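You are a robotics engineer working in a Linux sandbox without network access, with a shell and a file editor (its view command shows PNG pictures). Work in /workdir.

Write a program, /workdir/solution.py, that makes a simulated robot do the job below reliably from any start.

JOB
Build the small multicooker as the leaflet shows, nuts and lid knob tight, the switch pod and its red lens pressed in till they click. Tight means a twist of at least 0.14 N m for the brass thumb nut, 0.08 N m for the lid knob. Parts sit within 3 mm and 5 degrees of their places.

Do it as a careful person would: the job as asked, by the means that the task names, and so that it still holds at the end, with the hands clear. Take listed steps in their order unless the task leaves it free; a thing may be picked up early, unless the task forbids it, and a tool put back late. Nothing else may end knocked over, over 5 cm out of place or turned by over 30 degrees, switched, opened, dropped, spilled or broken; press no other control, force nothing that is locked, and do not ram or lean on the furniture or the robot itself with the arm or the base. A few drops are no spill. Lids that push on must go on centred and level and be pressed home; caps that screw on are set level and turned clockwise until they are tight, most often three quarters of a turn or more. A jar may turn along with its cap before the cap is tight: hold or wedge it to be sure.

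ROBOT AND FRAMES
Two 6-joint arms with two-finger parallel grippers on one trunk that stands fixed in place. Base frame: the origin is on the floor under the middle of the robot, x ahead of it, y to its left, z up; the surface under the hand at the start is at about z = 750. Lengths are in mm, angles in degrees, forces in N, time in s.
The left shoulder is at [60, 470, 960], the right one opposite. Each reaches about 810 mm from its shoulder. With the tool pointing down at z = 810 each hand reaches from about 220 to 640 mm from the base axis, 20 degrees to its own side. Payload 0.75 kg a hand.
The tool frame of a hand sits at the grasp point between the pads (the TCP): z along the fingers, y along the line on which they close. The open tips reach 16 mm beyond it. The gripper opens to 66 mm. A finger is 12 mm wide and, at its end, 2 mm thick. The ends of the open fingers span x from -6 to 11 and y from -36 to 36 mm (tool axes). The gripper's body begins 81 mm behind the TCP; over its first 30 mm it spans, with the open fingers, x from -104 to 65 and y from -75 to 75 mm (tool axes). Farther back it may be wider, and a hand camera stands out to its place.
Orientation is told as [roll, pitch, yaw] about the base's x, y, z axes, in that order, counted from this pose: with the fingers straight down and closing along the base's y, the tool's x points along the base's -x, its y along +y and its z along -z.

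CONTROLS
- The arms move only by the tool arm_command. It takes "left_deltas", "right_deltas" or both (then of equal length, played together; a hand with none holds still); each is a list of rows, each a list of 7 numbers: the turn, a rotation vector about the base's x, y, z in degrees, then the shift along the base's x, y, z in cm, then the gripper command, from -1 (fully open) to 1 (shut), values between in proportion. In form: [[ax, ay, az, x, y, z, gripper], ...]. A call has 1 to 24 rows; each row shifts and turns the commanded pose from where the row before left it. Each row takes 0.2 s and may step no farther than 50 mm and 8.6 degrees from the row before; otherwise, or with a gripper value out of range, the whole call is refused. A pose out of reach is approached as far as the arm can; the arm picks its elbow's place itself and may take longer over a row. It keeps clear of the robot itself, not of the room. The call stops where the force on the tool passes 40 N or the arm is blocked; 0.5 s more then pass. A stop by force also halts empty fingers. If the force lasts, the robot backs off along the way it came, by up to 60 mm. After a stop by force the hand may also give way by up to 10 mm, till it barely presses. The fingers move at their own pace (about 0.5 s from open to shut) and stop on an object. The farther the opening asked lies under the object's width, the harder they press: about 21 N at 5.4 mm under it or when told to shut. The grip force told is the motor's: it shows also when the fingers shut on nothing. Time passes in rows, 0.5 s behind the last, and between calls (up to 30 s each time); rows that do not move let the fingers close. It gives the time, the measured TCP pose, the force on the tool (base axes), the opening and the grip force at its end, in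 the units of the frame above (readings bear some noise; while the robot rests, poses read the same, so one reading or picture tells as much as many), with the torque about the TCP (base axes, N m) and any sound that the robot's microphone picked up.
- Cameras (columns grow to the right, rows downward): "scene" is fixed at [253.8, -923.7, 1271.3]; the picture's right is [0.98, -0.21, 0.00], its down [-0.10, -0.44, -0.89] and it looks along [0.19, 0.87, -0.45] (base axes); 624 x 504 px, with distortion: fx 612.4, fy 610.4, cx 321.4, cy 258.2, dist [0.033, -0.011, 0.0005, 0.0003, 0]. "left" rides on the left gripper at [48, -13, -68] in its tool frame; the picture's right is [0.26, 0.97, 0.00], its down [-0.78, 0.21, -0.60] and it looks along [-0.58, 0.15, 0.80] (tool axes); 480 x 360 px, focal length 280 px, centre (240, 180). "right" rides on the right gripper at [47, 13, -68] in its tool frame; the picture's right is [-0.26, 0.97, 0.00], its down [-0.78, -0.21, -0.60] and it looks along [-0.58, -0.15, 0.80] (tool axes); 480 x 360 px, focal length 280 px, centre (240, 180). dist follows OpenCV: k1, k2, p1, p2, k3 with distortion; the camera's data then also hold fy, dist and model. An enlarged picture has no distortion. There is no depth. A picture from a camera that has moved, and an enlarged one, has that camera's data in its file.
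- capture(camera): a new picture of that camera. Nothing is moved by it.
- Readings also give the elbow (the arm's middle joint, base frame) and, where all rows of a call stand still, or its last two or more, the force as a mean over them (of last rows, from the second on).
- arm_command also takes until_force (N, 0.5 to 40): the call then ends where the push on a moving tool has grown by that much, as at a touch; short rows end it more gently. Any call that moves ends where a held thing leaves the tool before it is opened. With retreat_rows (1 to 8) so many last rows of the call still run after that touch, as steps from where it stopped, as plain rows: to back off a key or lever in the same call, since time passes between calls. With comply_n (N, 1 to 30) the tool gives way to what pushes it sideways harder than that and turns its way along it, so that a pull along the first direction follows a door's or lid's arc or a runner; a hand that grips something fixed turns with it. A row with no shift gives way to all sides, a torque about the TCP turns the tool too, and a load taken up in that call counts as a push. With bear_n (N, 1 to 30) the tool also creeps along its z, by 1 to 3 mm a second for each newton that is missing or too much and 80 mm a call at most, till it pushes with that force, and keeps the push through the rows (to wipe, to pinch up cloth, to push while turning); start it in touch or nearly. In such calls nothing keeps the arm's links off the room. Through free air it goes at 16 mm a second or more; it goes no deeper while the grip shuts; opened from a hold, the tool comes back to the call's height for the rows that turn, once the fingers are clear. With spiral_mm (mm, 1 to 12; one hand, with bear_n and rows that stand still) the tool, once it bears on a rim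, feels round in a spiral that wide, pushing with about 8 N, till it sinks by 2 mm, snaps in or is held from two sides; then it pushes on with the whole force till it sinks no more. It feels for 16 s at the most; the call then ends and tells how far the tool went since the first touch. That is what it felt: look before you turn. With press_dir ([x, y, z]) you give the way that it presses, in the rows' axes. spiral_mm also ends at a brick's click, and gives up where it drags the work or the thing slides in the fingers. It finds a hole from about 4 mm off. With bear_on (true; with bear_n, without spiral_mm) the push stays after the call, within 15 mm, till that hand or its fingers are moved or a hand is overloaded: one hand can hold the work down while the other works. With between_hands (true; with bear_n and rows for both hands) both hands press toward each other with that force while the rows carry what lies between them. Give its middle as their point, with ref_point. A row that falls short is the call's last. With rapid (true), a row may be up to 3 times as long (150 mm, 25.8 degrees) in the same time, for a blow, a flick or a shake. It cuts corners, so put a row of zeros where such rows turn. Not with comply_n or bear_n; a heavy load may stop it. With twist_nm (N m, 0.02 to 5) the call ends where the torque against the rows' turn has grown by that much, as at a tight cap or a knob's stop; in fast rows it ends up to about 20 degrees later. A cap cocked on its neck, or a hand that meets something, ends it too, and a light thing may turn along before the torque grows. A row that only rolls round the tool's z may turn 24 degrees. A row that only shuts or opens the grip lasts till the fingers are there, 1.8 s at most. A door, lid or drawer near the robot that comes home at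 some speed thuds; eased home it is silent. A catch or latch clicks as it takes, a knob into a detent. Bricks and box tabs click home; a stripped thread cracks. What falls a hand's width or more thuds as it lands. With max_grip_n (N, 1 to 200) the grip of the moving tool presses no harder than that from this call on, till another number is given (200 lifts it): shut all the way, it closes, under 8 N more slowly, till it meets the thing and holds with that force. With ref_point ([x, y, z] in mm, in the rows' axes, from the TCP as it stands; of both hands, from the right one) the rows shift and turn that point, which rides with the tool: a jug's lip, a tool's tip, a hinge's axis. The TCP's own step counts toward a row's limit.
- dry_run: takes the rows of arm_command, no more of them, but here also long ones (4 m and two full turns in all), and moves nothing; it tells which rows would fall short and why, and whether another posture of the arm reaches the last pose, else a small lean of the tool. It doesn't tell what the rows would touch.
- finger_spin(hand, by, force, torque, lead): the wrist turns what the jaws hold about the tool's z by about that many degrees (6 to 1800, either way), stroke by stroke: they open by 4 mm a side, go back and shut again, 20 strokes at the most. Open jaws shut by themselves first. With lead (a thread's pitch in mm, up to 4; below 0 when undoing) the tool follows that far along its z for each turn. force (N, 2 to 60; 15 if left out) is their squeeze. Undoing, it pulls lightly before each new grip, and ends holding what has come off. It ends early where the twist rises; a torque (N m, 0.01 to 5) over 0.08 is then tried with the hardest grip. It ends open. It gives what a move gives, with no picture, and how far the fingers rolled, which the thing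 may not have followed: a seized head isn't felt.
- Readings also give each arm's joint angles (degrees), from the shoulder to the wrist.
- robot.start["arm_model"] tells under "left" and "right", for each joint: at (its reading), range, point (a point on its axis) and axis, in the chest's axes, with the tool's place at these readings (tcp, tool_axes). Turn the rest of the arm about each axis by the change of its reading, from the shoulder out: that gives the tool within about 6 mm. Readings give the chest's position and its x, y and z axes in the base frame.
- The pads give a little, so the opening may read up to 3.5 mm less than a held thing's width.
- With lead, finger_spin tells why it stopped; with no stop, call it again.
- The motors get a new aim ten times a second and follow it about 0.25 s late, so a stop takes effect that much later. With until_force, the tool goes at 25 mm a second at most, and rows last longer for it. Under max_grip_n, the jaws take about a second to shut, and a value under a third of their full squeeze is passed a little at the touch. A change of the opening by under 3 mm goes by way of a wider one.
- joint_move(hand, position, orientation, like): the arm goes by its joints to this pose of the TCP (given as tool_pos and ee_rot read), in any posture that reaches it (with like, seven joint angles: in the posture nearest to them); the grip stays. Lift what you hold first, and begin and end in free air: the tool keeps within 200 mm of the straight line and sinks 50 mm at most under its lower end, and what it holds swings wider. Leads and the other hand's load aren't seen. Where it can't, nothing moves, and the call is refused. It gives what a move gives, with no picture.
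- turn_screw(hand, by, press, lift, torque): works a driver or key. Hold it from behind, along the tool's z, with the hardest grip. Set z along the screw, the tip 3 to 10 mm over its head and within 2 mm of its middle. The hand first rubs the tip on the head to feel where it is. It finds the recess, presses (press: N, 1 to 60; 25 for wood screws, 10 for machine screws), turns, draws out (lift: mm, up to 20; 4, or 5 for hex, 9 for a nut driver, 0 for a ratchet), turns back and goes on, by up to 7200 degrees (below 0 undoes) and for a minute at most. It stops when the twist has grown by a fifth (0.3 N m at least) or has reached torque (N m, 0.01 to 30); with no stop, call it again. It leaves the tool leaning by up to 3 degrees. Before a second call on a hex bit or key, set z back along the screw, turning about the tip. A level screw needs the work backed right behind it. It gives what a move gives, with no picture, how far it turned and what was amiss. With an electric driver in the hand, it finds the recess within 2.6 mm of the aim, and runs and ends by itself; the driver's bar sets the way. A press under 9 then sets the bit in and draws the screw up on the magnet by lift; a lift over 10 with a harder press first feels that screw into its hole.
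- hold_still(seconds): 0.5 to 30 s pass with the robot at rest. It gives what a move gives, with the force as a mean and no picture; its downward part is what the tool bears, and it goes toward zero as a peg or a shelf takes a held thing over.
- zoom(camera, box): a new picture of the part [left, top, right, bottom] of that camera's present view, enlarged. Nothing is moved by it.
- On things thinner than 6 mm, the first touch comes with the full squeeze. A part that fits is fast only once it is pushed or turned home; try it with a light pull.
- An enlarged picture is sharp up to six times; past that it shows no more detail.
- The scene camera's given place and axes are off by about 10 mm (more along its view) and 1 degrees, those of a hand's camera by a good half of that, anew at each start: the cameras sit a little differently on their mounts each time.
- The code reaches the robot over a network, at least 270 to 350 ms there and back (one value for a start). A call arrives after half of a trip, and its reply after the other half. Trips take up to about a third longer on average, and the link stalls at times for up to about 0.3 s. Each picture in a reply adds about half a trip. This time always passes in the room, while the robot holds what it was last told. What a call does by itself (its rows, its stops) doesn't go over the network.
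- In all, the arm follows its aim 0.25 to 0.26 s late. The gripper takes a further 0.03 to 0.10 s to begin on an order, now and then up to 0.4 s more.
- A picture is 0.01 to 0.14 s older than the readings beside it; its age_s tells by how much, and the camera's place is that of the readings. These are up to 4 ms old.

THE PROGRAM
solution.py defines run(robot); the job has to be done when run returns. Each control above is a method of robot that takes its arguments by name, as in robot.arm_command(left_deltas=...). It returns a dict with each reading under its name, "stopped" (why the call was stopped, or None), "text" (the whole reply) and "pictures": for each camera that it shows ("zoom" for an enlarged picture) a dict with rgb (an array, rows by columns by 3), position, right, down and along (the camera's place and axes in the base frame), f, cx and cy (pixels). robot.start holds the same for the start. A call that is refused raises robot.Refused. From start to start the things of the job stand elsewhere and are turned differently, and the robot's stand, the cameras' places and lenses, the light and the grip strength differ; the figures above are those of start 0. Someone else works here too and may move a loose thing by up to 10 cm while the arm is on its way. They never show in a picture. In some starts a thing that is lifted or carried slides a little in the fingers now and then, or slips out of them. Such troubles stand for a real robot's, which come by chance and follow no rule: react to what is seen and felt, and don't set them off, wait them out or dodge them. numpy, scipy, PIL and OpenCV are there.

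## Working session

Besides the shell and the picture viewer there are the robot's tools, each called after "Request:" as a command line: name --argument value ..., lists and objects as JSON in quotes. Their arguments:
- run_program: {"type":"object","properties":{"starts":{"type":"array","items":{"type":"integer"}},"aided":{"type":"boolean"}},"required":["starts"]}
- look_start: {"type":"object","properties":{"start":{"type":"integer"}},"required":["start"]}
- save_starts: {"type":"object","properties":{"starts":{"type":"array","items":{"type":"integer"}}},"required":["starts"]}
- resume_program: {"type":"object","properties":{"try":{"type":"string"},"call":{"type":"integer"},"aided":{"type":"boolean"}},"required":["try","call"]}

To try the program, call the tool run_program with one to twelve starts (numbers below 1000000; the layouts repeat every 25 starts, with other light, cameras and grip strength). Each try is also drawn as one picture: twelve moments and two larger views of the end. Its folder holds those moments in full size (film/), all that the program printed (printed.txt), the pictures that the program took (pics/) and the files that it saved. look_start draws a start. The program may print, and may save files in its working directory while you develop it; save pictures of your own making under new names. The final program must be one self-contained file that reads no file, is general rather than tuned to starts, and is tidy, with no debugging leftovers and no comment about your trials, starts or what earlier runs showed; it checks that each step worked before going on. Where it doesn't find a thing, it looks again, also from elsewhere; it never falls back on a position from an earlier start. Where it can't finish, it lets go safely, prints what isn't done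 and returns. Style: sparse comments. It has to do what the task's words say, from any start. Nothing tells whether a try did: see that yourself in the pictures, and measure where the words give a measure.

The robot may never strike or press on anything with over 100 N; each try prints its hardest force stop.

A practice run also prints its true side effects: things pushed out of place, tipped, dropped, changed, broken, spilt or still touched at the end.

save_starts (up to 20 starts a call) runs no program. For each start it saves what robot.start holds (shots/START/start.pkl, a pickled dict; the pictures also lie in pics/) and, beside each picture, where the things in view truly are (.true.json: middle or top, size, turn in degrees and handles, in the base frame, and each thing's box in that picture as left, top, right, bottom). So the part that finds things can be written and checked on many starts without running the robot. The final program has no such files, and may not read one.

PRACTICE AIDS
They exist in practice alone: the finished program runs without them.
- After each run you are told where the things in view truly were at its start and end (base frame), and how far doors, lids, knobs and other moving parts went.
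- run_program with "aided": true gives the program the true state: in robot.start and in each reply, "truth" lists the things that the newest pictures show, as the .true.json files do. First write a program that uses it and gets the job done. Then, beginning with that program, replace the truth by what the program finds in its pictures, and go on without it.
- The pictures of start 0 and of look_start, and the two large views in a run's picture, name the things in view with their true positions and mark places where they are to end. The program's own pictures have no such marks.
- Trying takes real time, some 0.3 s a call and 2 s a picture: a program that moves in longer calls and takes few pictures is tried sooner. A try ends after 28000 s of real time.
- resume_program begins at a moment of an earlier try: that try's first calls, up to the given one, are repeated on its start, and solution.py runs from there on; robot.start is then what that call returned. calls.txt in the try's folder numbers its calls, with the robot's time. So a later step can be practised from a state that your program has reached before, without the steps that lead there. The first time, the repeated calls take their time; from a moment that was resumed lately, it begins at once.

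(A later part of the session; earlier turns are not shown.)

```bash
cd /workdir && cp -r src tmp/src_i && cat src/i_skills.py
```

```text
# ---------------------------------------------------------------- looking, taking and setting down

# For the left camera: its place, the heading of its sight and its angle from the vertical.
SURVEY = [(290, 420, 1050, 5, 22), (290, 220, 1060, 0, 22), (300, 30, 1040, -10, 28), (500, 150, 1050, 60, 22),
          (560, 480, 1050, -70, 15), (620, 230, 1040, -140, 8), (600, 480, 1050, 130, 8)]
SURVEY_PAIRS = [(0, 2), (1, 1), (2, 0), (3, 4), (5, 6), (4, 3), (6, 5)]


def parking(hand):
    return pose([340, -hand.chain.side * 530, 1010], tool_axes(0))


def demand(condition, complaint):
    if not condition:
        raise Setback(complaint)


def has_slid(hand, planned):
    """Whether the part has slid so far in the fingers that a new plan is needed; the hand keeps count."""
    slide = hand.hold @ inv(planned)
    slid = norm(turn_of(slide[:3, :3])) > 6 or norm(apply(slide, TIP) - TIP) > 3.5
    hand.slides += int(slid)
    return slid


class Worker:
    """Moves one arm at a time, finds the parts, takes them and sets them down."""

    def __init__(self, robot):
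        self.rig = Rig(robot)
        self.hands, self.world, self.white, self.attempt = self.rig.hands, None, {}, None

    # ---- moving

    def travel(self, hand, goal, width=None):
        """Parks the other hand and takes this one to the goal; its opening changes to `width` where there is room for that."""
        if width is not None and abs(width - hand.opening) > 3:
            balls = np.vstack([hand_balls(w) for w in np.linspace(hand.opening, width, 4)])
            ups = np.array([climb(hand, hand.tool, hand.tool[2, 3] + rise)[0] for rise in (0, 30, 60, 90)])
            first = np.argmax(np.r_[self.world.room(arm_balls(hand, ups[:-1], balls)).min(1) > 4, True])
            if first:
                self.line(hand, ups[first], 30.0)
        hand.width = hand.width if width is None else width
        for mover, T in [(other, parking(other)) for other in self.hands if other is not hand] + [(hand, goal)]:
            if mover is hand or norm(gap(mover.tool, T)) > 25:
                mover.drift = np.eye(4)
                self.world.shunned.append((mover, T))
                stopped = self.rig.follow({mover: route(self.world, mover, T, 30.0 if mover.held else 45.0)})
                demand(not stopped, stopped)
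                self.world.shunned.pop()

    def line(self, hand, goal, step=12.0, **options):
        demand(hand.held is None or hand.reaches(goal), "a pose is out of reach")
        stopped = self.rig.line(hand, goal, step, **options)
        demand(not stopped, stopped)

    def settle(self, hand, goal, step, tolerance):
        """Brings the finger tips to where they are at the goal; returns what is left, in the tool's axes."""
        left = np.zeros(3)
        for tries in range(9):
            before, left = left, (apply(goal, TIP) - apply(hand.tool, TIP)) @ goal[:3, :3]
            stuck = min(norm(left), before @ unit(left)) if tries > 1 else 0
            demand(stuck < 6, "something is in the way of the %s hand" % hand.name)
            near = np.abs(left * [1, 0.7, 0.9]).max() < tolerance + 0.2 * max(tries - 1, 0)
            if (near and (tries or norm(gap(hand.tool, goal)[:3]) < 2)) or tries == 8 or stuck > 4:
                return left
            self.line(hand, goal, step)

    # ---- looking

    def view_of(self, hand, picture, camera):
        """The picture with the fingers masked, but for what is too near the lens to show."""
        mount = self.rig.cal.mount(hand.name)
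        view, tool, limit = View(picture, camera, self.white[hand]), camera @ inv(mount), (round(mount[0, 3]) - 12, 99, 99)
        if hand.held:
            view.hiders = [(finger(limit), tool @ np.diag([1, side, 1, 1]) @ pose(EY * (hand.opening + 1) / 2)) for side in (1, -1)]
        else:
            for corners in finger_corners(hand.opening, 2.0):
                view.cover(apply(tool, np.minimum(corners, limit)))
        return view

    def look(self, hand):
        picture = self.rig.shoot(hand)
        self.rig.locate(hand, picture, learn=hand.held is None)
        return self.view_of(hand, picture, hand.camera)

    def look_closely(self, hand, point, radius):
        """An enlarged view of what lies within the radius of the point."""
        lens = self.rig.robot.start["pictures"][hand.name]
        local, frame = apply(inv(hand.camera), point), np.array(lens["rgb"].shape[1::-1]) / 2
        half = frame * np.clip(radius * lens["f"] / local[2] / frame[1], 1 / 6, 1)
        middle = np.clip(local[:2] / local[2] * lens["f"] + [lens["cx"], lens["cy"]], half, 2 * frame - half)
        picture = self.rig.shoot(hand, np.r_[middle - half, middle + half] if half[0] < frame[0] else None)
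        return self.view_of(hand, picture, hand.camera)

    def look_at(self, point, distance, avoid=()):
        """Goes to look at the point; returns the hand and its line of sight."""
        hand, T, sight = vantage(self.world, [hand for hand in self.hands if hand.held is None], point, distance, avoid)
        self.travel(hand, T, FULL_OPEN)
        return hand, sight

    def survey(self):
        """Calibrates both arms on the mat's grid and finds the mat and all parts."""
        rig, cal, shots = self.rig, self.rig.cal, []
        for lower in (0, 35):
            for pair in SURVEY_PAIRS:
                ways = {}
                for hand, (x, y, z, towards, slant) in zip(self.hands, (SURVEY[k] for k in pair)):
                    side = -hand.chain.side
                    camera = pose([x, side * y, z - lower], rot(2, side * towards) @ rot(1, 180 - slant) @ rot(2, 90))
                    ways[hand] = hand.track(camera @ inv(cal.mount(hand.name)))
                rig.follow(ways)
                shots += [(hand, hand.q, rig.shoot(hand)) for hand in self.hands]
            if min(cal.begin([(hand.name, q, picture) for hand, q, picture in shots]).values()) > 2:
                break
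        else:
            raise Setback("the mat's grid does not show")
        rig.follow({hand: hand.track(parking(hand)) for hand in self.hands})
        for hand in self.hands:
            pictures = [picture for h, _, picture in shots if h is hand]
            self.white[hand] = np.median(np.log(4.0 + np.vstack([p["rgb"][mat_pixels(np.float32(p["rgb"]))] for p in pictures])), 0)
            mount, T = cal.mount(hand.name), np.eye(4)
            fingers = View(dict(pictures[0], rgb=np.uint8(np.median([p["rgb"] for p in pictures], 0))), mount)
            for reach in (6, 3, 1.5):
                fit = refine(OPEN_FINGERS, [fingers], T, np.eye(4), about(spread_of(0.3, 3), T, mount[:3, 3]), reach=reach)
                T = fit.T
            if fit.share > 0.8:
                cal.pin(hand.name, TIP - apply(T, TIP))
        views = []
        for hand, q, picture in shots:
            camera = cal.locate(hand.name, q, picture, False)
            views.append(self.view_of(hand, picture, cal.camera(hand.name, q)[0] if camera is None else camera))
        self.world = World(find_mat(views, cal.x[30:]))
        self.find(self.world.things, views)
        self.world.fence_leaflet()

    def find(self, things, views, near=None):
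        """Finds these parts in the views, and takes more where too little shows; first about `near`, if given.

        A small part that lies on its side counts only after a close look, a faint likeness after two from different sides.
        """
        world, spots = self.world, self.world.spots(25.0).reshape(-1, 3) + 8 * EZ
        for thing in things:
            thing.T = None
        unseen, area, hunches, probes, sights = np.ones(len(spots), bool), (None, 0.0), [], [], []
        given = fresh = views

        def sights_of(point):
            return [sight for probed, sight in probes if norm(point - probed) < 15]

        def scan(views, area, taken):
            for thing in [thing for thing in things if thing.T is None]:
                stand, radius = thing.kind.name == "paddle" and area[0] is None, thing.shape.radius
                pending = [h[2] for h in hunches if h[1] == radius and h[0] > 0.3]
                merit, T = detect(world, thing, views, *((world.origin + STAND, 30.0) if stand else area), taken + pending)
                big = radius > 30 and (thing.kind.name != "paddle" or merit and T[2, 2] > 0.9)
                if merit > (0.33 if big or (sights and area[1]) else 0.45) and (big or area[1] == 25 or abs(T[2, 2]) > 0.9):
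                    thing.T = T
                    continue
                if stand:
                    hunches.append((0.31, radius, world.origin + STAND + thing.kind.middle))
                if merit > 0.15:
                    hunches.append((merit, radius, apply(T, thing.kind.middle)))

        for _ in range(36):
            if fresh:
                scan(views, area, [])
            if len(fresh) == 2 and len(given) > 2 and len(probes) < 5:
                scan(given, (None, 0.0), [point for point, _ in probes])
            missing = [thing for thing in things if thing.T is None]
            if not missing:
                return
            for view in fresh:
                well = np.all(np.abs(view.project(spots) - view.middle) < view.middle - 25, 1)
                unseen &= ~(well & view.shows(spots, world.solids()) & (norm(spots - view.camera[:3, 3]) < 1.5 * view.f))
            known = [t.middle for t in world.things if t.T is not None]
            hunches = sorted((h for h in hunches if len(sights_of(h[2])) <= (h[0] > 0.3) and all(norm(h[2] - p) > 12 for p in known)),
                             key=lambda h: -h[0])
            bare = world.bare(spots)
            if not hunches and not np.any(unseen & bare):
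                unseen[:] = True
            unseen &= bare
            wanted = unseen * (1 + 30 * (norm(spots - near) < 130) if near is not None else 1)
            worth = (norm(spots[:, None] - spots) < 110) @ wanted * unseen
            close = hunches and (hunches[0][0] > 0.3 or worth.max() < (8 if hunches[0][0] < 0.2 else 16))
            _, radius, point = hunches[0] if close else (0, 0, near if near is not None and not views else spots[worth.argmax()])
            unseen &= norm(spots - point) > 40
            hunches, sights = [h for h in hunches if not close or norm(h[2] - point) > 15], sights_of(point) if close else []
            try:
                hand, sight = self.look_at(point, max(190, 3 * radius) if close else 290, sights)
            except Setback:
                fresh = []
                continue
            probes += [(point, sight)] * bool(close)
            fresh = [self.look(hand)] + ([self.look_closely(hand, point, radius + 25)] if close else [])
            views, area = views[-9:] + fresh, (point, 25 if close else 220)
        raise Missing("the %s cannot be found" % missing[0].kind.name)

    def confirm(self, thing, hand):
        """Measures the part under the hand anew; tells whether it still is where it was thought to be."""
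        before, shape, others = thing.T, thing.shape, self.world.solids([thing])
        views = [self.look(hand)]
        if shape.radius > 60:
            spread = about(spread_of([0.6, 0.6, 1.5], [2.5, 2.5, 1]), before, apply(hand.tool, TIP))
            fit = snap(shape, views, before, spread, others, 4.0)
            found = fit.share > 0.42
        else:
            views.append(self.look_closely(hand, thing.middle, shape.radius + 12))
            merit, fit = search(self.world, thing.kind, views, np.r_[thing.middle[:2], self.world.floor(thing.middle)], others, before)
            found = merit > 0.33
        if not found:
            thing.lose(thing.middle)
            self.find([thing], views[:1], thing.last)
            return False
        thing.T = thing.kind.matched(fit.T, before)
        return norm(gap(before, thing.T) / [8, 8, 8, 8, 8, 4]) < 1

    def size_up(self, hand, views, others):
        """Measures how the part sits in the hand."""
        kind, shape, tool, pivot = hand.held.kind, hand.held.shape, hand.tool, apply(hand.tool, TIP - 3 * EZ)
        before = tool @ hand.taken

        def fitted(T, loose):
            spread = about(spread_of(np.array([1.2, 1.7, 1.2]) * loose, np.array([1.0, 0.4, 1.0]) * loose, tool[:3, :3]), T, pivot)
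            twist = np.r_[T[:3, 2], 0, 0, 0] * {"paddle": 4.0, "plate": 3.0}.get(kind.name, 0.0)
            return snap(shape, views, T, spread + np.outer(twist, twist), others, 1.5 + shape.radius / 30)

        fit = fitted(before, 1)
        if kind.name == "pot":
            # Too little of its rim shows to tell a slide.
            hand.hold = inv(tool) @ (fit.T if fit.share > 0.45 else before)
            return fit
        if fit.share < (0.5 if shape.radius > 60 else 0.6):
            offsets = np.array(list(itertools.product(np.arange(-9, 10, 1.5), [0], np.arange(-4.5, 13, 1.5)))) @ tool[:3, :3].T
            Ts = [nudged(before, np.r_[tool[:3, :3] @ [a, b, 0], 0, 0, 0], pivot)
                  for a in ((-6, -3, 0, 3, 6) if shape.radius > 60 else (0,)) for b in range(-50, 51, 5) if abs(b) < 31 or kind.name == "paddle"]
            if kind.name == "paddle":
                Ts += list(before @ pose((0, 0, 0), rot(2, np.arange(-35, 36, 10.0))))
            scores = np.array([evidence(shape, views, T, offsets, 1.0) for T in Ts])
            slid = max((fitted(shifted(Ts[k], offsets[scores[k].argmax()]), 1.5) for k in np.argsort(-scores.max(1))[:3]),
                       key=lambda f: f.share)
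            if slid.share > fit.share + (0.12 if shape.radius > 60 else 0.08) + 15 / (slid.length + 50):
                fit, hand.taken = slid, inv(tool) @ slid.T
        if kind.name in ("plate", "shell"):
            turned = fitted(spun(shape, views, fit.T), 1)
            if outdoes(turned, fit):
                fit, hand.taken = turned, inv(tool) @ turned.T
        hand.sure = fit.share > 0.33
        hand.hold = inv(tool) @ fit.T if hand.sure else hand.hold
        return fit

    # ---- handling

    def pick(self, thing, move):
        """Takes the part, unless it has moved; tells whether it did."""
        hand, grip = move.hand, move.grip
        self.attempt = hand, thing.T @ grip.T
        self.travel(hand, hover(thing.T @ grip.T), grip.opening)
        if not self.confirm(thing, hand):
            return False
        goal = thing.T @ grip.T
        self.settle(hand, hover(goal, 0.3), 20.0, 2.5)
        left = self.settle(hand, goal, 8.0, 1.0)
        demand(norm(left) < 3.3, "the fingers do not get round the %s" % thing.kind.name)
        self.rig.set_fingers(hand, 0)
        hand.grip = grip
        demand(hand.gripping and hand.opening < 1.06 * grip.width + 2.5, "the fingers missed the %s" % thing.kind.name)
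        hand.held, hand.sure, hand.slides = thing, True, 0
        hand.hold = hand.taken = shifted(inv(grip.T), left * [1, 0, 1])
        return True

    def release(self, hand):
        hand.held.T = hand.tool @ hand.hold
        self.rig.set_fingers(hand, hand.grip.opening, slack=True)
        hand.held = None
        self.back_off(hand)

    def back_off(self, hand):
        tool = hand.tool
        self.line(hand, hover(tool, 0.25), 6.0, rest=0, touching=True)
        self.line(hand, hover(tool), 20.0)

    def lay(self, thing, move):
        """Sets the held part down on the table, unless it has slid in the fingers; tells whether it did.

        A part that keeps sliding is set down as it hangs.
        """
        hand, planned, radius = move.hand, move.hand.hold, thing.shape.radius
        overs = shifted(move.goal, np.linspace(12 + 0.3 * radius, 14, 4)[:, None] * EZ) @ inv(planned)
        self.travel(hand, overs[np.argmax(np.r_[strain(hand, overs[:-1]) < 12, True])])
        self.size_up(hand, [self.look_closely(hand, apply(hand.tool @ planned, thing.kind.middle), radius + 12)], self.world.solids([thing]))
        goal = thing.kind.matched(move.goal, hand.tool @ hand.hold)
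        if has_slid(hand, planned):
            if hand.slides < 3:
                return False
            goal, hand.sure = self.world.laid(thing.kind, (hand.tool @ hand.hold)[:3, :3], apply(goal, thing.kind.middle)), False
        self.line(hand, shifted(goal, 6 * EZ) @ inv(hand.hold), 8.0, rest=0)
        self.line(hand, shifted(goal, -1.2 * EZ) @ inv(hand.hold), 3.0, touching=True)
        miss = gap(goal, hand.tool @ hand.hold)[3:]
        demand(norm(miss) < (10 if hand.sure else 20), "the %s does not get down to the table" % thing.kind.name)
        self.release(hand)
        thing.T = shifted(goal, np.r_[miss[:2], -thing.kind.drop])
        if radius > 45 or not hand.sure:
            self.confirm(thing, hand)
        return True

    def press(self, thing):
        """Presses a part home with the finger tips, harder and harder; tells whether it clicked."""
        planner = Planner(self.world, self.hands, thing, [], self.world.things, thing.kind.presses)
        hand, grip = planner.cheapest(*planner.first)
        self.attempt = hand, thing.T @ grip.T
        self.travel(hand, hover(thing.T @ grip.T, 0.6), grip.opening)
        views = [self.look(hand), self.look_closely(hand, thing.middle, thing.shape.radius + 12)]
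        fit = snap(thing.shape, views, thing.T, about(spread_of(2, [2, 2, 1.5]), thing.T, thing.middle), self.world.solids([thing]), 3.0)
        goal = shifted(thing.T @ grip.T, (apply(fit.T, thing.kind.middle) - thing.middle) * (fit.share > 0.35))
        self.rig.snapped = False
        self.settle(hand, shifted(goal, 5 * EZ), 12.0, 0.8)
        self.line(hand, shifted(goal, EZ), 3.0, touching=True)
        for _ in range(7):
            if self.rig.snapped or self.rig.bear_down(hand, 2.0):
                break
        self.back_off(hand)
        return self.rig.snapped
```

```bash
cd /workdir && cat src/j_job.py
```

```text
# ---------------------------------------------------------------- the job

class Thread:
    """The twist that a screwed part needs, its turns, the finger tips' height over its seat and how far they press down."""

    def __init__(self, twist, turns, tips, press):
        self.twist, self.turns, self.tips, self.press = twist, turns, tips, press


class Step:
    """A part, the part that takes it and its seat there.

    `entry` is the height over the seat at which it goes in, `free` that at which it is let go.
    A `loose` part has so much play that it has to be centred by sight; a `blind` one hides its seat.
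    The `dodges` are the offsets from the seat that are tried one after the other.
    """

    def __init__(self, name, parent, seat, entry, free=0.0, thread=None, loose=False, blind=False, dodges=(np.eye(4),) * 4):
        self.name, self.parent, self.seat, self.entry = name, parent, pose(seat), entry
        self.free, self.thread, self.loose, self.blind, self.dodges = free, thread, loose, blind, dodges


STEPS = [Step("spring", "base", (0, 0, 20.0), 5),
         *[Step("spacer", "base", (*post, 20.0), 27) for post in POSTS],
         Step("plate", "base", (0, 0, 34.0), 13),
         *[Step("nut", "base", (*post, 39.0), 8, 6.3, Thread(0.14, 6.3, 11.5, 0)) for post in POSTS],
         Step("thermostat", "plate", (0, 0, -10.1), 12, 9),
         Step("shell", "base", (0, 0, 20.0), 7, dodges=pose((0, 0, 0), rot(2, [0, 3, -3, 6, -6]))),
         Step("pod", "base", (-108, 0, 12.0), 9.5, 4),
         Step("lens", "pod", (0, 0, 40.0), 6, 5),
         Step("pot", "shell", (0, 0, 28.1), 60, loose=True),
         Step("lid", "pot", (0, 0, 69.3), 7, loose=True, blind=True),
         Step("knob", "lid", (0, 0, 33.1), 7.9, 2.0, Thread(0.08, 2.4, 15.0, 8), loose=True),
         Step("cup", "shell", (0, 101.8, 32.0), 14),
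         Step("holder", "shell", (0, -101.85, 32.0), 14),
         Step("paddle", "holder", (0, 0, 3.3), 42.7, dodges=pose(np.outer([0, 3.5, -3.5, 0], EY)))]


def step_of(name):
    return next(step for step in STEPS if step.name == name)


def seat_in_base(name):
    return np.eye(4) if name == "base" else seat_in_base(step_of(name).parent) @ step_of(name).seat


@functools.lru_cache(4)
def union(parts):
    """The shape made of these shapes at their offsets."""
    return Shape(*[piece.moved(np.array(offset)) for shape, offset in parts for piece in shape.pieces])


class Screwing:
    """A part that has been set on its thread: the hand that turns it, that hand's first pose and the degrees left."""

    def __init__(self, step, hand):
        self.step, self.hand, self.thing, self.tool = step, hand, hand.held, hand.tool
        self.left, self.caught = 360.0 * step.thread.turns, False


class Job(Worker):
    """Builds the cooker."""

    def __init__(self, robot):
        super().__init__(robot)
        self.site, self.kept, self.fixed, self.done = None, [], [], 0
        self.screwing, self.adrift, self.trusted = None, False, False

    @property
    def base(self):
        return self.world.all("base")[0]

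    def seat(self, step):
        return self.world.all(step.parent)[0].T @ step.seat

    def cooker(self, loose=False):
        """The shape of what is built, the loose parts only if asked for."""
        parts = [t for t in self.world.things if t is self.base or (t.built and (loose or not t.loose))]
        return union(tuple((t.shape, tuple(np.round(apply(inv(self.base.T), t.T[:3, 3]), 2))) for t in parts))

    # ---- getting over setbacks

    def insist(self, action, *arguments):
        """Does something, and tries again after a setback."""
        patience = 14
        while True:
            self.attempt = None
            try:
                return action(*arguments)
            except Exception as setback:
                print("Setback: %s" % setback)
                patience -= getattr(setback, "weight", 1)
                if patience <= 0:
                    raise
                if self.attempt:
                    self.world.shunned.append(self.attempt)
                self.regain()

    def regain(self):
        """Takes the hands back from what they were at, and notes what they have lost."""
        for hand in self.hands:
            where = apply(hand.tool, TIP)
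            if self.screwing and hand is self.screwing.hand:
                hand.held = None
            elif hand.held and not hand.gripping:
                hand.held.lose(where)
                hand.held = None
            if hand.held is None and hand.width == 0:
                self.rig.set_fingers(hand, hand.opening + SPARE, slack=True)
            if self.world and self.world.room(arm_balls(hand, hand.tool, carried_balls(hand)), [hand.held], 20.0).min() < 15:
                goal = shifted(hand.tool, 25 * EZ) if hand.held else hover(hand.tool)
                for _ in range(3):
                    self.rig.line(hand, goal, 8.0, touching=True)
                    if norm(gap(goal, hand.tool)) < 6:
                        break
                    hand.aim, hand.lessons = hand.q, 0

    def doubt(self, point):
        """Counts the small parts that lie about the point as lost, so that they are looked at anew."""
        for thing in self.world.things:
            free = not thing.built and thing.T is not None and all(hand.held is not thing for hand in self.hands)
            if free and thing.shape.radius < 45 and norm(thing.middle - point) < 80:
                thing.lose(thing.middle)

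    def find_again(self):
        """Looks for the cooker if it seems to have moved, and for the parts that are lost."""
        world, base, things = self.world, self.base, self.world.things
        if self.adrift:
            whole = Thing(Kind("cooker", self.cooker(True), 1, []))
            world.things, world.obstacles[1:] = [t for t in things if not t.built] + [whole], [(whole.shape, base.T)]
            try:
                self.find([whole], [], base.T[:3, 3])
            finally:
                world.things, world.obstacles[1:] = things, []
            self.shift_cooker(gap(base.T, whole.T), base.T[:3, 3])
            self.adrift, self.trusted, base.built = False, True, self.done > 0
        for thing in things:
            if thing.T is None:
                self.find([thing], [], thing.last)

    # ---- fetching

    def planner(self, thing):
        return Planner(self.world, self.hands, thing, self.kept, self.fixed)

    def fetch(self, thing, aside=False, step=None):
        """Takes the part in the grip that gets it to the step's seat; with `aside`, only sets it down out of the way."""
        step = step or step_of(thing.kind.name)
        for _ in range(16):
            planner = self.planner(thing)
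            seat = self.site @ seat_in_base(step.name) if aside else self.seat(step)
            try:
                move = planner.plan(shifted(seat, step.free * EZ), step.entry - step.free + 12, step.thread is not None, aside)
            except Impasse:
                if planner.holder:
                    planner.holder.hold, planner.holder.slides = inv(planner.holder.grip.T), 3
                raise
            if not self.clear(*planner.blockers(move), thing) and (planner.holder or self.pick(thing, move)):
                self.attempt = move.hand, move.goal @ move.grip.T
                if move.final:
                    return move
                if self.lay(thing, move) and aside:
                    return None
        raise Setback("the %s does not get nearer to its place" % thing.kind.name)

    def clear(self, things, outlines, waiting):
        """Sets the smallest of these things down outside the outlines, or else notes it as fixed; tells whether there was any."""
        kept, fixed = self.kept, self.fixed
        for thing in sorted(things, key=lambda t: t.shape.radius)[:1]:
            self.kept, self.fixed = kept + outlines, fixed + [waiting]
            try:
                self.fetch(thing, True)
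            except Impasse:
                fixed = fixed + [thing]
            finally:
                self.kept, self.fixed = kept, fixed
        return bool(things)

    def make_way(self):
        """Sets aside those parts that the finished cooker would shut in."""
        world, base = self.world, self.base
        whole = union(tuple((KINDS[name].shape, tuple(seat_in_base(name)[:3, 3])) for name in ("shell", "pod", "lid", "knob", "cup", "holder")))
        for thing in [t for t in world.things if not t.built and t.kind.name != "shell"]:
            now = self.planner(thing).first[0].min()
            world.obstacles.append((whole, base.T))
            later = self.planner(thing).first[0].min()
            world.obstacles.pop()
            if later > now + (25 if thing.shape.radius > 45 else 8):
                self.clear([thing], [], base)

    def place_base(self):
        """Slides the base to where one arm can work all round it."""
        world, base, crowd = self.world, self.base, None
        for _ in range(20):
            if crowd is None or any(t in self.fixed for t in crowd):
                self.site = choose_site(world, self.hands, self.fixed)
                self.kept = [apply(self.site, np.r_[ring_points(125, 0, 24), BASE.points[::20]])]
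            if norm(gap(base.T, self.site)) < 8:
                base.T = upright(base.T, MAT_Z)
                self.site, base.built = base.T, True
                return
            way = np.vstack([apply(T, BASE.points[::20]) for T in (base.T, self.site)])
            crowd = [t for t in world.things if t.kind.name not in ("base", "paddle") and in_the_way(t, base.T, self.site[None])[0]]
            if not self.clear(crowd, [way], base):
                self.slide(base, way)
        raise Setback("the base does not get to its place")

    def slide(self, base, way):
        planner, whole = self.planner(base), gap(base.T, self.site)
        costs = np.array([planner.options(nudged(base.T, whole * share))[0][0] for share in np.linspace(0, 1, 7)])
        costs = costs[0] + np.maximum.accumulate(costs)[2:] + np.linspace(16, 0, 5)[:, None, None]
        demand(costs.min() < np.inf, "no hand can slide the base")
        k, h, g = np.unravel_index(costs.argmin(), costs.shape)
        hand = self.hands[h]
        moves = [Move(hand, planner.grips[g], nudged(base.T, whole * share / 6), True) for share in range(1, k + 3)]
        things, outlines = (sum(lists, []) for lists in zip(*map(planner.blockers, moves)))
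        if not self.clear(things, outlines + [way], base) and self.pick(base, moves[-1]):
            try:
                self.line(hand, moves[-1].goal @ inv(hand.hold), 10.0, touching=True)
            finally:
                self.release(hand)
                base.T = upright(base.T, MAT_Z)
            self.confirm(base, hand)

    # ---- fitting

    def shows(self, fit):
        """Whether enough of the cooker is in sight to go by the fit; if it is, the cooker has to be there."""
        self.adrift = fit.length > 250 and fit.share < 0.28 and not self.trusted
        demand(not self.adrift, "the cooker is not where it was")
        return fit.length > 250 and fit.share > 0.28

    def find_cooker(self, views, others):
        """Measures the base with what is firm on it as a whole."""
        T = self.base.T
        others = [(shape, U) for shape, U in others if not any(t.built and not t.loose and t.T is U for t in self.world.things)]
        cooker = self.cooker()
        stayed = snap(cooker, views, T, spread_of([0.2, 0.2, 0.4], [1, 1, 0.6]), others, 1.6)
        moved = hunt(cooker, views, T, spread_of([0.2, 0.2, 1.6], [4, 4, 0.6]), others, 8.0)
        turned = snap(cooker, views, spun(cooker, views, moved.T), spread_of([0.2, 0.2, 1.5], [1.5, 1.5, 0.6]), others, 1.6)
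        fit = max([stayed] + [f for f in (moved, turned) if outdoes(f, stayed)], key=lambda f: f.share)
        if self.shows(fit):
            self.shift_cooker(gap(T, fit.T), T[:3, 3])

    def find_parent(self, step, views, others):
        """Measures the part that has the step's seat, and lets what is built follow it; returns the seat's pose."""
        parent = self.world.all(step.parent)[0]
        others = [(shape, T) for shape, T in others if shape is not parent.shape]
        play = 2.0 if parent.loose else 1.0
        spread = about(spread_of([0.25, 0.25, 0.5], [play, play, 0.5]), parent.T, self.seat(step)[:3, 3])
        fit = (hunt if parent.loose else snap)(parent.shape, views, parent.T, spread, others, 2 * play)
        if fit.length < 150 or fit.share < 0.3 or step.blind:
            return self.seat(step)
        self.shift_cooker(gap(parent.T, fit.T), parent.T[:3, 3], parent.loose)
        return fit.T @ step.seat

    def shift_cooker(self, change, pivot, only_loose=False):
        for thing in self.world.things:
            if thing.built and (thing.loose or not only_loose):
                thing.T = nudged(thing.T, change * [0, 0, 1, 1, 1, 0], pivot)

    def line_up(self, step, hand, dodge):
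        """Brings the held part just over its seat, looking at both; returns the pose that it is to get, offset by `dodge`."""
        thing, radius, planned = hand.held, hand.held.shape.radius + 10, hand.hold
        for look in range(4):
            views = [self.look(hand)] if look == 0 or radius > 50 else []
            if radius <= 50:
                views.append(self.look_closely(hand, apply(hand.tool @ hand.hold, thing.kind.middle) - 5 * EZ, radius))
            self.size_up(hand, views[-1:], self.world.solids([thing]))
            demand(hand.sure and not has_slid(hand, planned), "the %s has slid in the fingers" % step.name)
            T = hand.tool @ hand.hold
            if look == 0:
                self.find_cooker(views, self.world.solids([thing]) + [(thing.shape, T)])
            seat = thing.kind.matched(self.find_parent(step, views, self.world.solids([thing]) + [(thing.shape, T)]), T)
            if step.thread:
                seat = pose(seat[:3, 3], turn_to(hand.tool[:3, 2], -EZ) @ T[:3, :3])
            seat = seat @ dodge
            over = shifted(seat, (step.entry + 4) * EZ)
            if look and norm(gap(T, over) * [1, 1, 1, 1, 1, 0.5]) < 1.2 + 0.5 * look:
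                break
            self.line(hand, over @ inv(hand.hold), 6.0, point=over[:3, 3])
        return seat

    def lower(self, hand, seat, height, step=2.5):
        """Presses the held part toward this height over the seat; returns the height that it gets to."""
        goal = shifted(seat, height * EZ)
        self.line(hand, goal @ inv(hand.hold), step, point=goal[:3, 3], touching=True)
        return (hand.tool @ hand.hold)[2, 3] - seat[2, 3]

    def wiggle(self, hand, seat, level, radius):
        """Circles about the seat with the held part pressed toward this level."""
        sway = 0 if hand.held.kind.round else np.degrees(0.7 * radius / hand.held.shape.radius)
        Ts = [nudged(seat, np.r_[0, 0, sway * np.sin(2.5 * a), radius * np.cos(a), radius * np.sin(a), level])
              for a in np.linspace(0, 2.4 * np.pi, 13)]
        stopped = self.rig.follow({hand: hand.readings_for(np.array(Ts) @ inv(hand.hold))}, rest=0, touching=True)
        demand(not stopped, stopped)

    def gauge(self, step, hand):
        """Where the held part is seen to be, counted from its seat."""
        thing, T, seat = hand.held, self.base.T, self.seat(step)[:3, 3]
        views = [self.look(hand)]
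        views.append(self.look_closely(hand, apply(hand.tool @ hand.hold, thing.kind.middle) - 5 * EZ, thing.shape.radius + 14))
        held = self.size_up(hand, views[1:], self.world.solids([thing])).T
        fit = snap(self.cooker(), views, T, about(spread_of([0.3, 0.3, 0.5], [1, 1, 1.5]), T, seat), [(thing.shape, held)], 2.5)
        return held[:3, 3] - (apply(fit.T @ inv(T), seat) if fit.share > 0.28 else seat)

    def sink(self, step, hand, seat, radius):
        """Lowers the held part to where it is to be let go, circling if it sticks; tells whether it got there."""
        for height in [*np.arange(step.entry - 4.5, step.free - 0.5, -15), step.free - 2]:
            limit = max(height + 3.3, step.entry - 10)
            reached = self.lower(hand, seat, height, 2.5 if height > step.entry - 15 else 5.0)
            if reached > min(limit, height + 8) and not self.rig.snapped:
                self.wiggle(hand, seat, max(height, reached - 3.5), radius)
                reached = self.lower(hand, seat, height)
            if reached > min(limit, height + 8) and not self.rig.snapped:
                return reached < max(limit, (step.entry + step.free + 1) / 2)
        return True

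    def ease_in(self, step, hand, seat):
        """As `sink`, but by sight and with no push to the side, which would break the pod out of its catch."""
        for height in (step.free - 2, step.free - 4.5):
            self.lower(hand, seat, height)
            off = self.gauge(step, hand)
            if self.rig.snapped or off[2] < step.entry - 1:
                return True
            if norm(off[:2]) > 1.3:
                break
        return False

    def insert(self, step, hand):
        """Lowers the held part onto its seat."""
        thing = hand.held
        for radius, dodge in zip((1.8, 2.6, 1.8, 3.2, 2.6), step.dodges):
            seat, self.rig.snapped = self.line_up(step, hand, dodge), False
            entered = self.ease_in(step, hand, seat) if step.name == "lens" else self.sink(step, hand, seat, radius)
            upside_down = False
            if entered and step.name == "nut":
                self.lower(hand, seat, -3)
                upside_down = self.gauge(step, hand)[2] < step.free / 3
            if (entered and not upside_down) or (step.blind and radius > 3):
                thing.clicked = self.rig.snapped
                return
            self.line(hand, shifted(seat, (step.entry + 8) * EZ) @ inv(hand.hold), 5.0)
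            if upside_down:
                hand.hold = hand.taken = hand.hold @ thing.kind.over
                raise Setback("the nut is upside down")
        raise Setback("the %s does not go in" % step.name)

    def latch(self, new=None):
        """Presses home what has popped out of its catch again, and the new part."""
        rig = self.rig
        things = [t for name in ("pod", "lens") for t in self.world.all(name) if t.built or t is new]
        for _ in range(3):
            for thing in things:
                if not thing.clicked:
                    thing.clicked = self.press(thing)
                    demand(thing.clicked, "the %s does not click" % thing.kind.name)
                elif rig.pops and self.press(thing):
                    rig.pops -= 1
        if rig.pops:
            print("The pod or its lens may not be fast.")
        rig.pops = 0

    # ---- screwing

    def roll_range(self, hand, tool):
        """The angles between which the wrist is free to roll with the tool at this pose."""
        angles, spin = np.arange(-160, 161, 10.0), hand.chain.side * hand.readings_for(tool)[5]
        balls = arm_balls(hand, tool @ pose(R=rot(2, angles - spin)), BODY_BALLS)[:, :len(BODY_BALLS)]
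        barred = angles[self.world.room(balls).min(1) < 3]
        return barred[barred < spin].max(initial=-170) + 10, barred[barred > spin].min(initial=170) - 10

    def regrip(self, work, spin, offset):
        """Lets go of the part on its thread, rolls to `spin` and grips it anew.

        The part comes to lie `offset` from the wrist's axis, toward the middle of the pads.
        """
        step, hand, thing = work.step, work.hand, work.thing
        self.rig.set_fingers(hand, hand.grip.opening, slack=True)
        hand.held = None
        self.rig.roll(hand, spin, 23)
        seat = self.seat(step)
        T = thing.T = shifted(seat, step.free * max(work.left, 0) / (360 * step.thread.turns) * EZ)
        views = [self.look_closely(hand, thing.middle, thing.shape.radius + 11)]
        fit = snap(thing.shape, views, T, spread_of(0.5, [2.5, 2.5, 1.0]), (), 4.0)
        if fit.share < 0.52:
            fit = max(fit, hunt(thing.shape, views, T, spread_of(0.5, [6, 6, 1.0]), (), 10.0), key=lambda f: f.share)
        if fit.share > 0.35:
            self.shift_cooker(gap(T, fit.T) * [0, 0, 0, 1, 1, 0], T[:3, 3], step.loose)
            thing.T = pose(np.r_[fit.T[:2, 3], T[2, 3]])
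            work.caught |= work.left < 360 * (step.thread.turns - 1.2)
        R = turn_to(hand.tool[:3, 2], -EZ) @ hand.tool[:3, :3]
        aim = np.r_[thing.T[:2, 3], seat[2, 3] + step.thread.tips] - R @ [offset, 0, TIP[2]]
        if step.loose:
            aim += np.clip(self.off_axis(thing) + R @ [offset, 0, 0], -1.5, 1.5)
        self.settle(hand, pose(aim, R), 6.0, 1.2)
        self.rig.set_fingers(hand, 0, slack=True)
        if not (hand.gripping or work.caught or fit.share > 0.35):
            self.screwing = None
        demand(hand.gripping, "the fingers missed the %s" % step.name)
        hand.held, hand.hold = thing, inv(hand.tool) @ thing.T
        if step.thread.press:
            self.line(hand, shifted(hand.tool, -step.thread.press * EZ), 4.0, touching=True)

    def screw(self, work):
        """Turns the part down stroke by stroke till the twist rises, then tightens it."""
        hand, thread, rig = work.hand, work.step.thread, self.rig
        (low, high), idle, firm = self.roll_range(hand, work.tool), [0.05], 0
        if hand.held is None:
            self.travel(hand, shifted(work.tool, 30 * EZ))
            self.find_cooker([self.look(hand)], self.world.solids())
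            self.regrip(work, low, 1.5)
        while True:
            before = hand.spin
            stopped = rig.roll(hand, high, 23 if work.left - (high - before) > 250 else 12, twist_nm=0.04)
            work.left -= hand.spin - before
            idle += [] if stopped else [hand.twist]
            for _ in range(4 if stopped or work.left < -400 else 0):
                self.regrip(work, min(hand.spin, high - 36), TIP[0])
                twists = []
                while len(twists) < 6 and max(twists, default=0) < 1.5 * thread.twist:
                    rig.roll(hand, hand.spin + 6, 2)
                    twists.append(hand.twist - np.median(idle))
                firm += max(twists) > 1.1 * thread.twist
                if firm > 1:
                    return
                if max(twists) < 0.6 * thread.twist:
                    break
            if work.left < -1300:
                print("The %s may not be tight." % work.step.name)
                return
            self.regrip(work, low, 1.5)

    # ---- the whole

    def off_axis(self, thing):
        """The shift that brings the part onto the cooker's axis."""
        return (self.world.all("shell")[0].T - thing.T)[:3, 3] * [1, 1, 0]

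    def inspect(self, step, thing, hand):
        """Tells whether the part lies on its seat, with a look from elsewhere in case of doubt."""
        shape, views, sights = thing.shape, [], []
        for look in range(2):
            if look or shape.radius > 60 or step.loose:
                hand, _ = self.look_at(thing.middle, 130 + shape.radius, sights)
            sights.append(unit(thing.middle - hand.camera[:3, 3]))
            views.append(self.look(hand))
            if shape.radius < 50:
                views.append(self.look_closely(hand, thing.middle, shape.radius + 14))
            self.find_cooker(views, self.world.solids())
            self.find_parent(step, views, self.world.solids())
            seat, others = thing.kind.matched(self.seat(step), thing.T), self.world.solids([thing])
            play = 2.5 if step.loose else 1.0
            seated = hunt(shape, views, seat, spread_of([0.2, 0.2, 1], [play, play, 0.6]), others, 2.4 * play)
            Ts = [shifted(seated.T, EZ * height) for height in np.arange(0, min(step.entry, 30) + 3, 4.0)]
            fit = max((snap(shape, views, T, about(spread_of(2, [play, play, 2.5]), T, apply(T, thing.kind.middle)), others, 2.0)
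                       for T in Ts), key=lambda f: f.share)
            off, thing.T = gap(seated.T, fit.T), fit.T
            lifted = off[5] + np.radians(norm(off[:2])) * norm(thing.kind.hull[:, :2]).max()
            if seated.share > 0.35 and (lifted < 3.5 or seated.share > fit.share - 0.03) and norm(gap(seat, seated.T)[3:]) < 2.6 * play:
                thing.T = pose(np.r_[seated.T[:2, 3], seat[2, 3]], self.seat(step)[:3, :3])
                return True
        return False

    def centre(self, step, thing):
        """Brings a loose part onto the cooker's axis: the fingers close about that place, but short of a grip."""
        for _ in range(5):
            off = self.off_axis(thing)
            if norm(off) < (1.1 if step.thread else 1.6):
                return
            planner = Planner(self.world, self.hands, thing, self.kept, self.world.things)
            hand, grip = planner.cheapest(*(a[0] for a in planner.options(shifted(thing.T, off), push=unit(off))))
            goal = shifted(thing.T, off) @ grip.T
            self.travel(hand, hover(goal), min(grip.opening + 2 * norm(off), FULL_OPEN))
            self.look(hand)
            self.settle(hand, hover(goal, 0.3), 20.0, 2.5)
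            self.settle(hand, goal, 8.0, 0.6)
            for width in (grip.width + 1.5, grip.opening):
                self.rig.set_fingers(hand, width)
            self.back_off(hand)
            self.inspect(step, thing, hand)

    def mount(self, step):
        """Fetches a part for the step and sets it on its seat; returns the part and the hand that still holds it."""
        loose = [thing for thing in self.world.all(step.name) if not thing.built]
        held = [hand.held for hand in self.hands if hand.held in loose]
        thing = (held or sorted(loose, key=lambda t: norm(t.middle - self.seat(step)[:3, 3])))[0]
        try:
            move = self.fetch(thing, step=step)
        except Impasse:
            self.doubt(thing.middle)
            raise
        self.travel(move.hand, shifted(move.goal, (step.entry - step.free + 12) * EZ) @ inv(move.hand.hold))
        self.insert(step, move.hand)
        return thing, move.hand

    def build(self, step):
        self.find_again()
        for hand in self.hands:
            if hand.held and not (self.base.built and hand.held.kind.name == step.name and hand.sure and hand.slides < 3):
                self.fetch(hand.held, True)
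        if not self.base.built:
            self.place_base()
        self.fixed = []
        if step.name == "shell" and not any(hand.held for hand in self.hands):
            self.make_way()
        thing, hand = (self.screwing.thing, self.screwing.hand) if self.screwing else self.mount(step)
        if step.thread:
            self.screwing = self.screwing or Screwing(step, hand)
            self.screw(self.screwing)
        self.release(hand)
        self.latch(thing)
        if not self.inspect(step, thing, hand):
            if step.blind:
                pot = self.world.all("pot")[0]
                pot.T = pose(np.r_[thing.T[:2, 3] + 2.5 * unit(thing.T[:2, 2]), pot.T[2, 3]])
            demand(thing.clicked or (step.thread and self.screwing.left < 500), "the %s is not on its seat" % step.name)
            thing.T = self.seat(step)
        thing.built, thing.loose = True, step.loose
        self.screwing, self.trusted = None, False

    def work(self):
        if self.world is None:
            self.insist(self.survey)
        for step in STEPS[self.done:]:
            self.insist(self.build, step)
            self.done, self.world.shunned = self.done + 1, []
            if step.loose:
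                self.insist(self.centre, step, self.world.all(step.name)[0])

    def withdraw(self):
        """Sets down what is still held, and parks both hands."""
        for hand in self.hands:
            if hand.held:
                self.fetch(hand.held, True)
        for hand in self.hands if self.world else ():
            self.travel(hand, parking(hand))

    def let_go(self):
        """Lowers what is still held till it touches, and lets go of it there."""
        for hand in self.hands:
            if hand.held:
                fall = apply(hand.tool @ hand.hold, hand.held.kind.hull)[:, 2].min() - TABLE_Z
                self.rig.line(hand, shifted(hand.tool, -fall * EZ), 5.0, touching=True, until_force=10)
                self.rig.set_fingers(hand, hand.grip.opening, slack=True)
                self.rig.line(hand, hover(hand.tool), 10.0)


def run(robot):
    job = Job(robot)
    try:
        job.work()
        print("The multicooker is built.")
    except Exception as setback:
        print("Not done: %s (%s)" % (", ".join(step.name for step in STEPS[job.done:]), setback))
        job.regain()
    try:
        job.insist(job.withdraw)
    except Exception as setback:
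        print("The hands are not parked (%s)" % setback)
        job.let_go()
```

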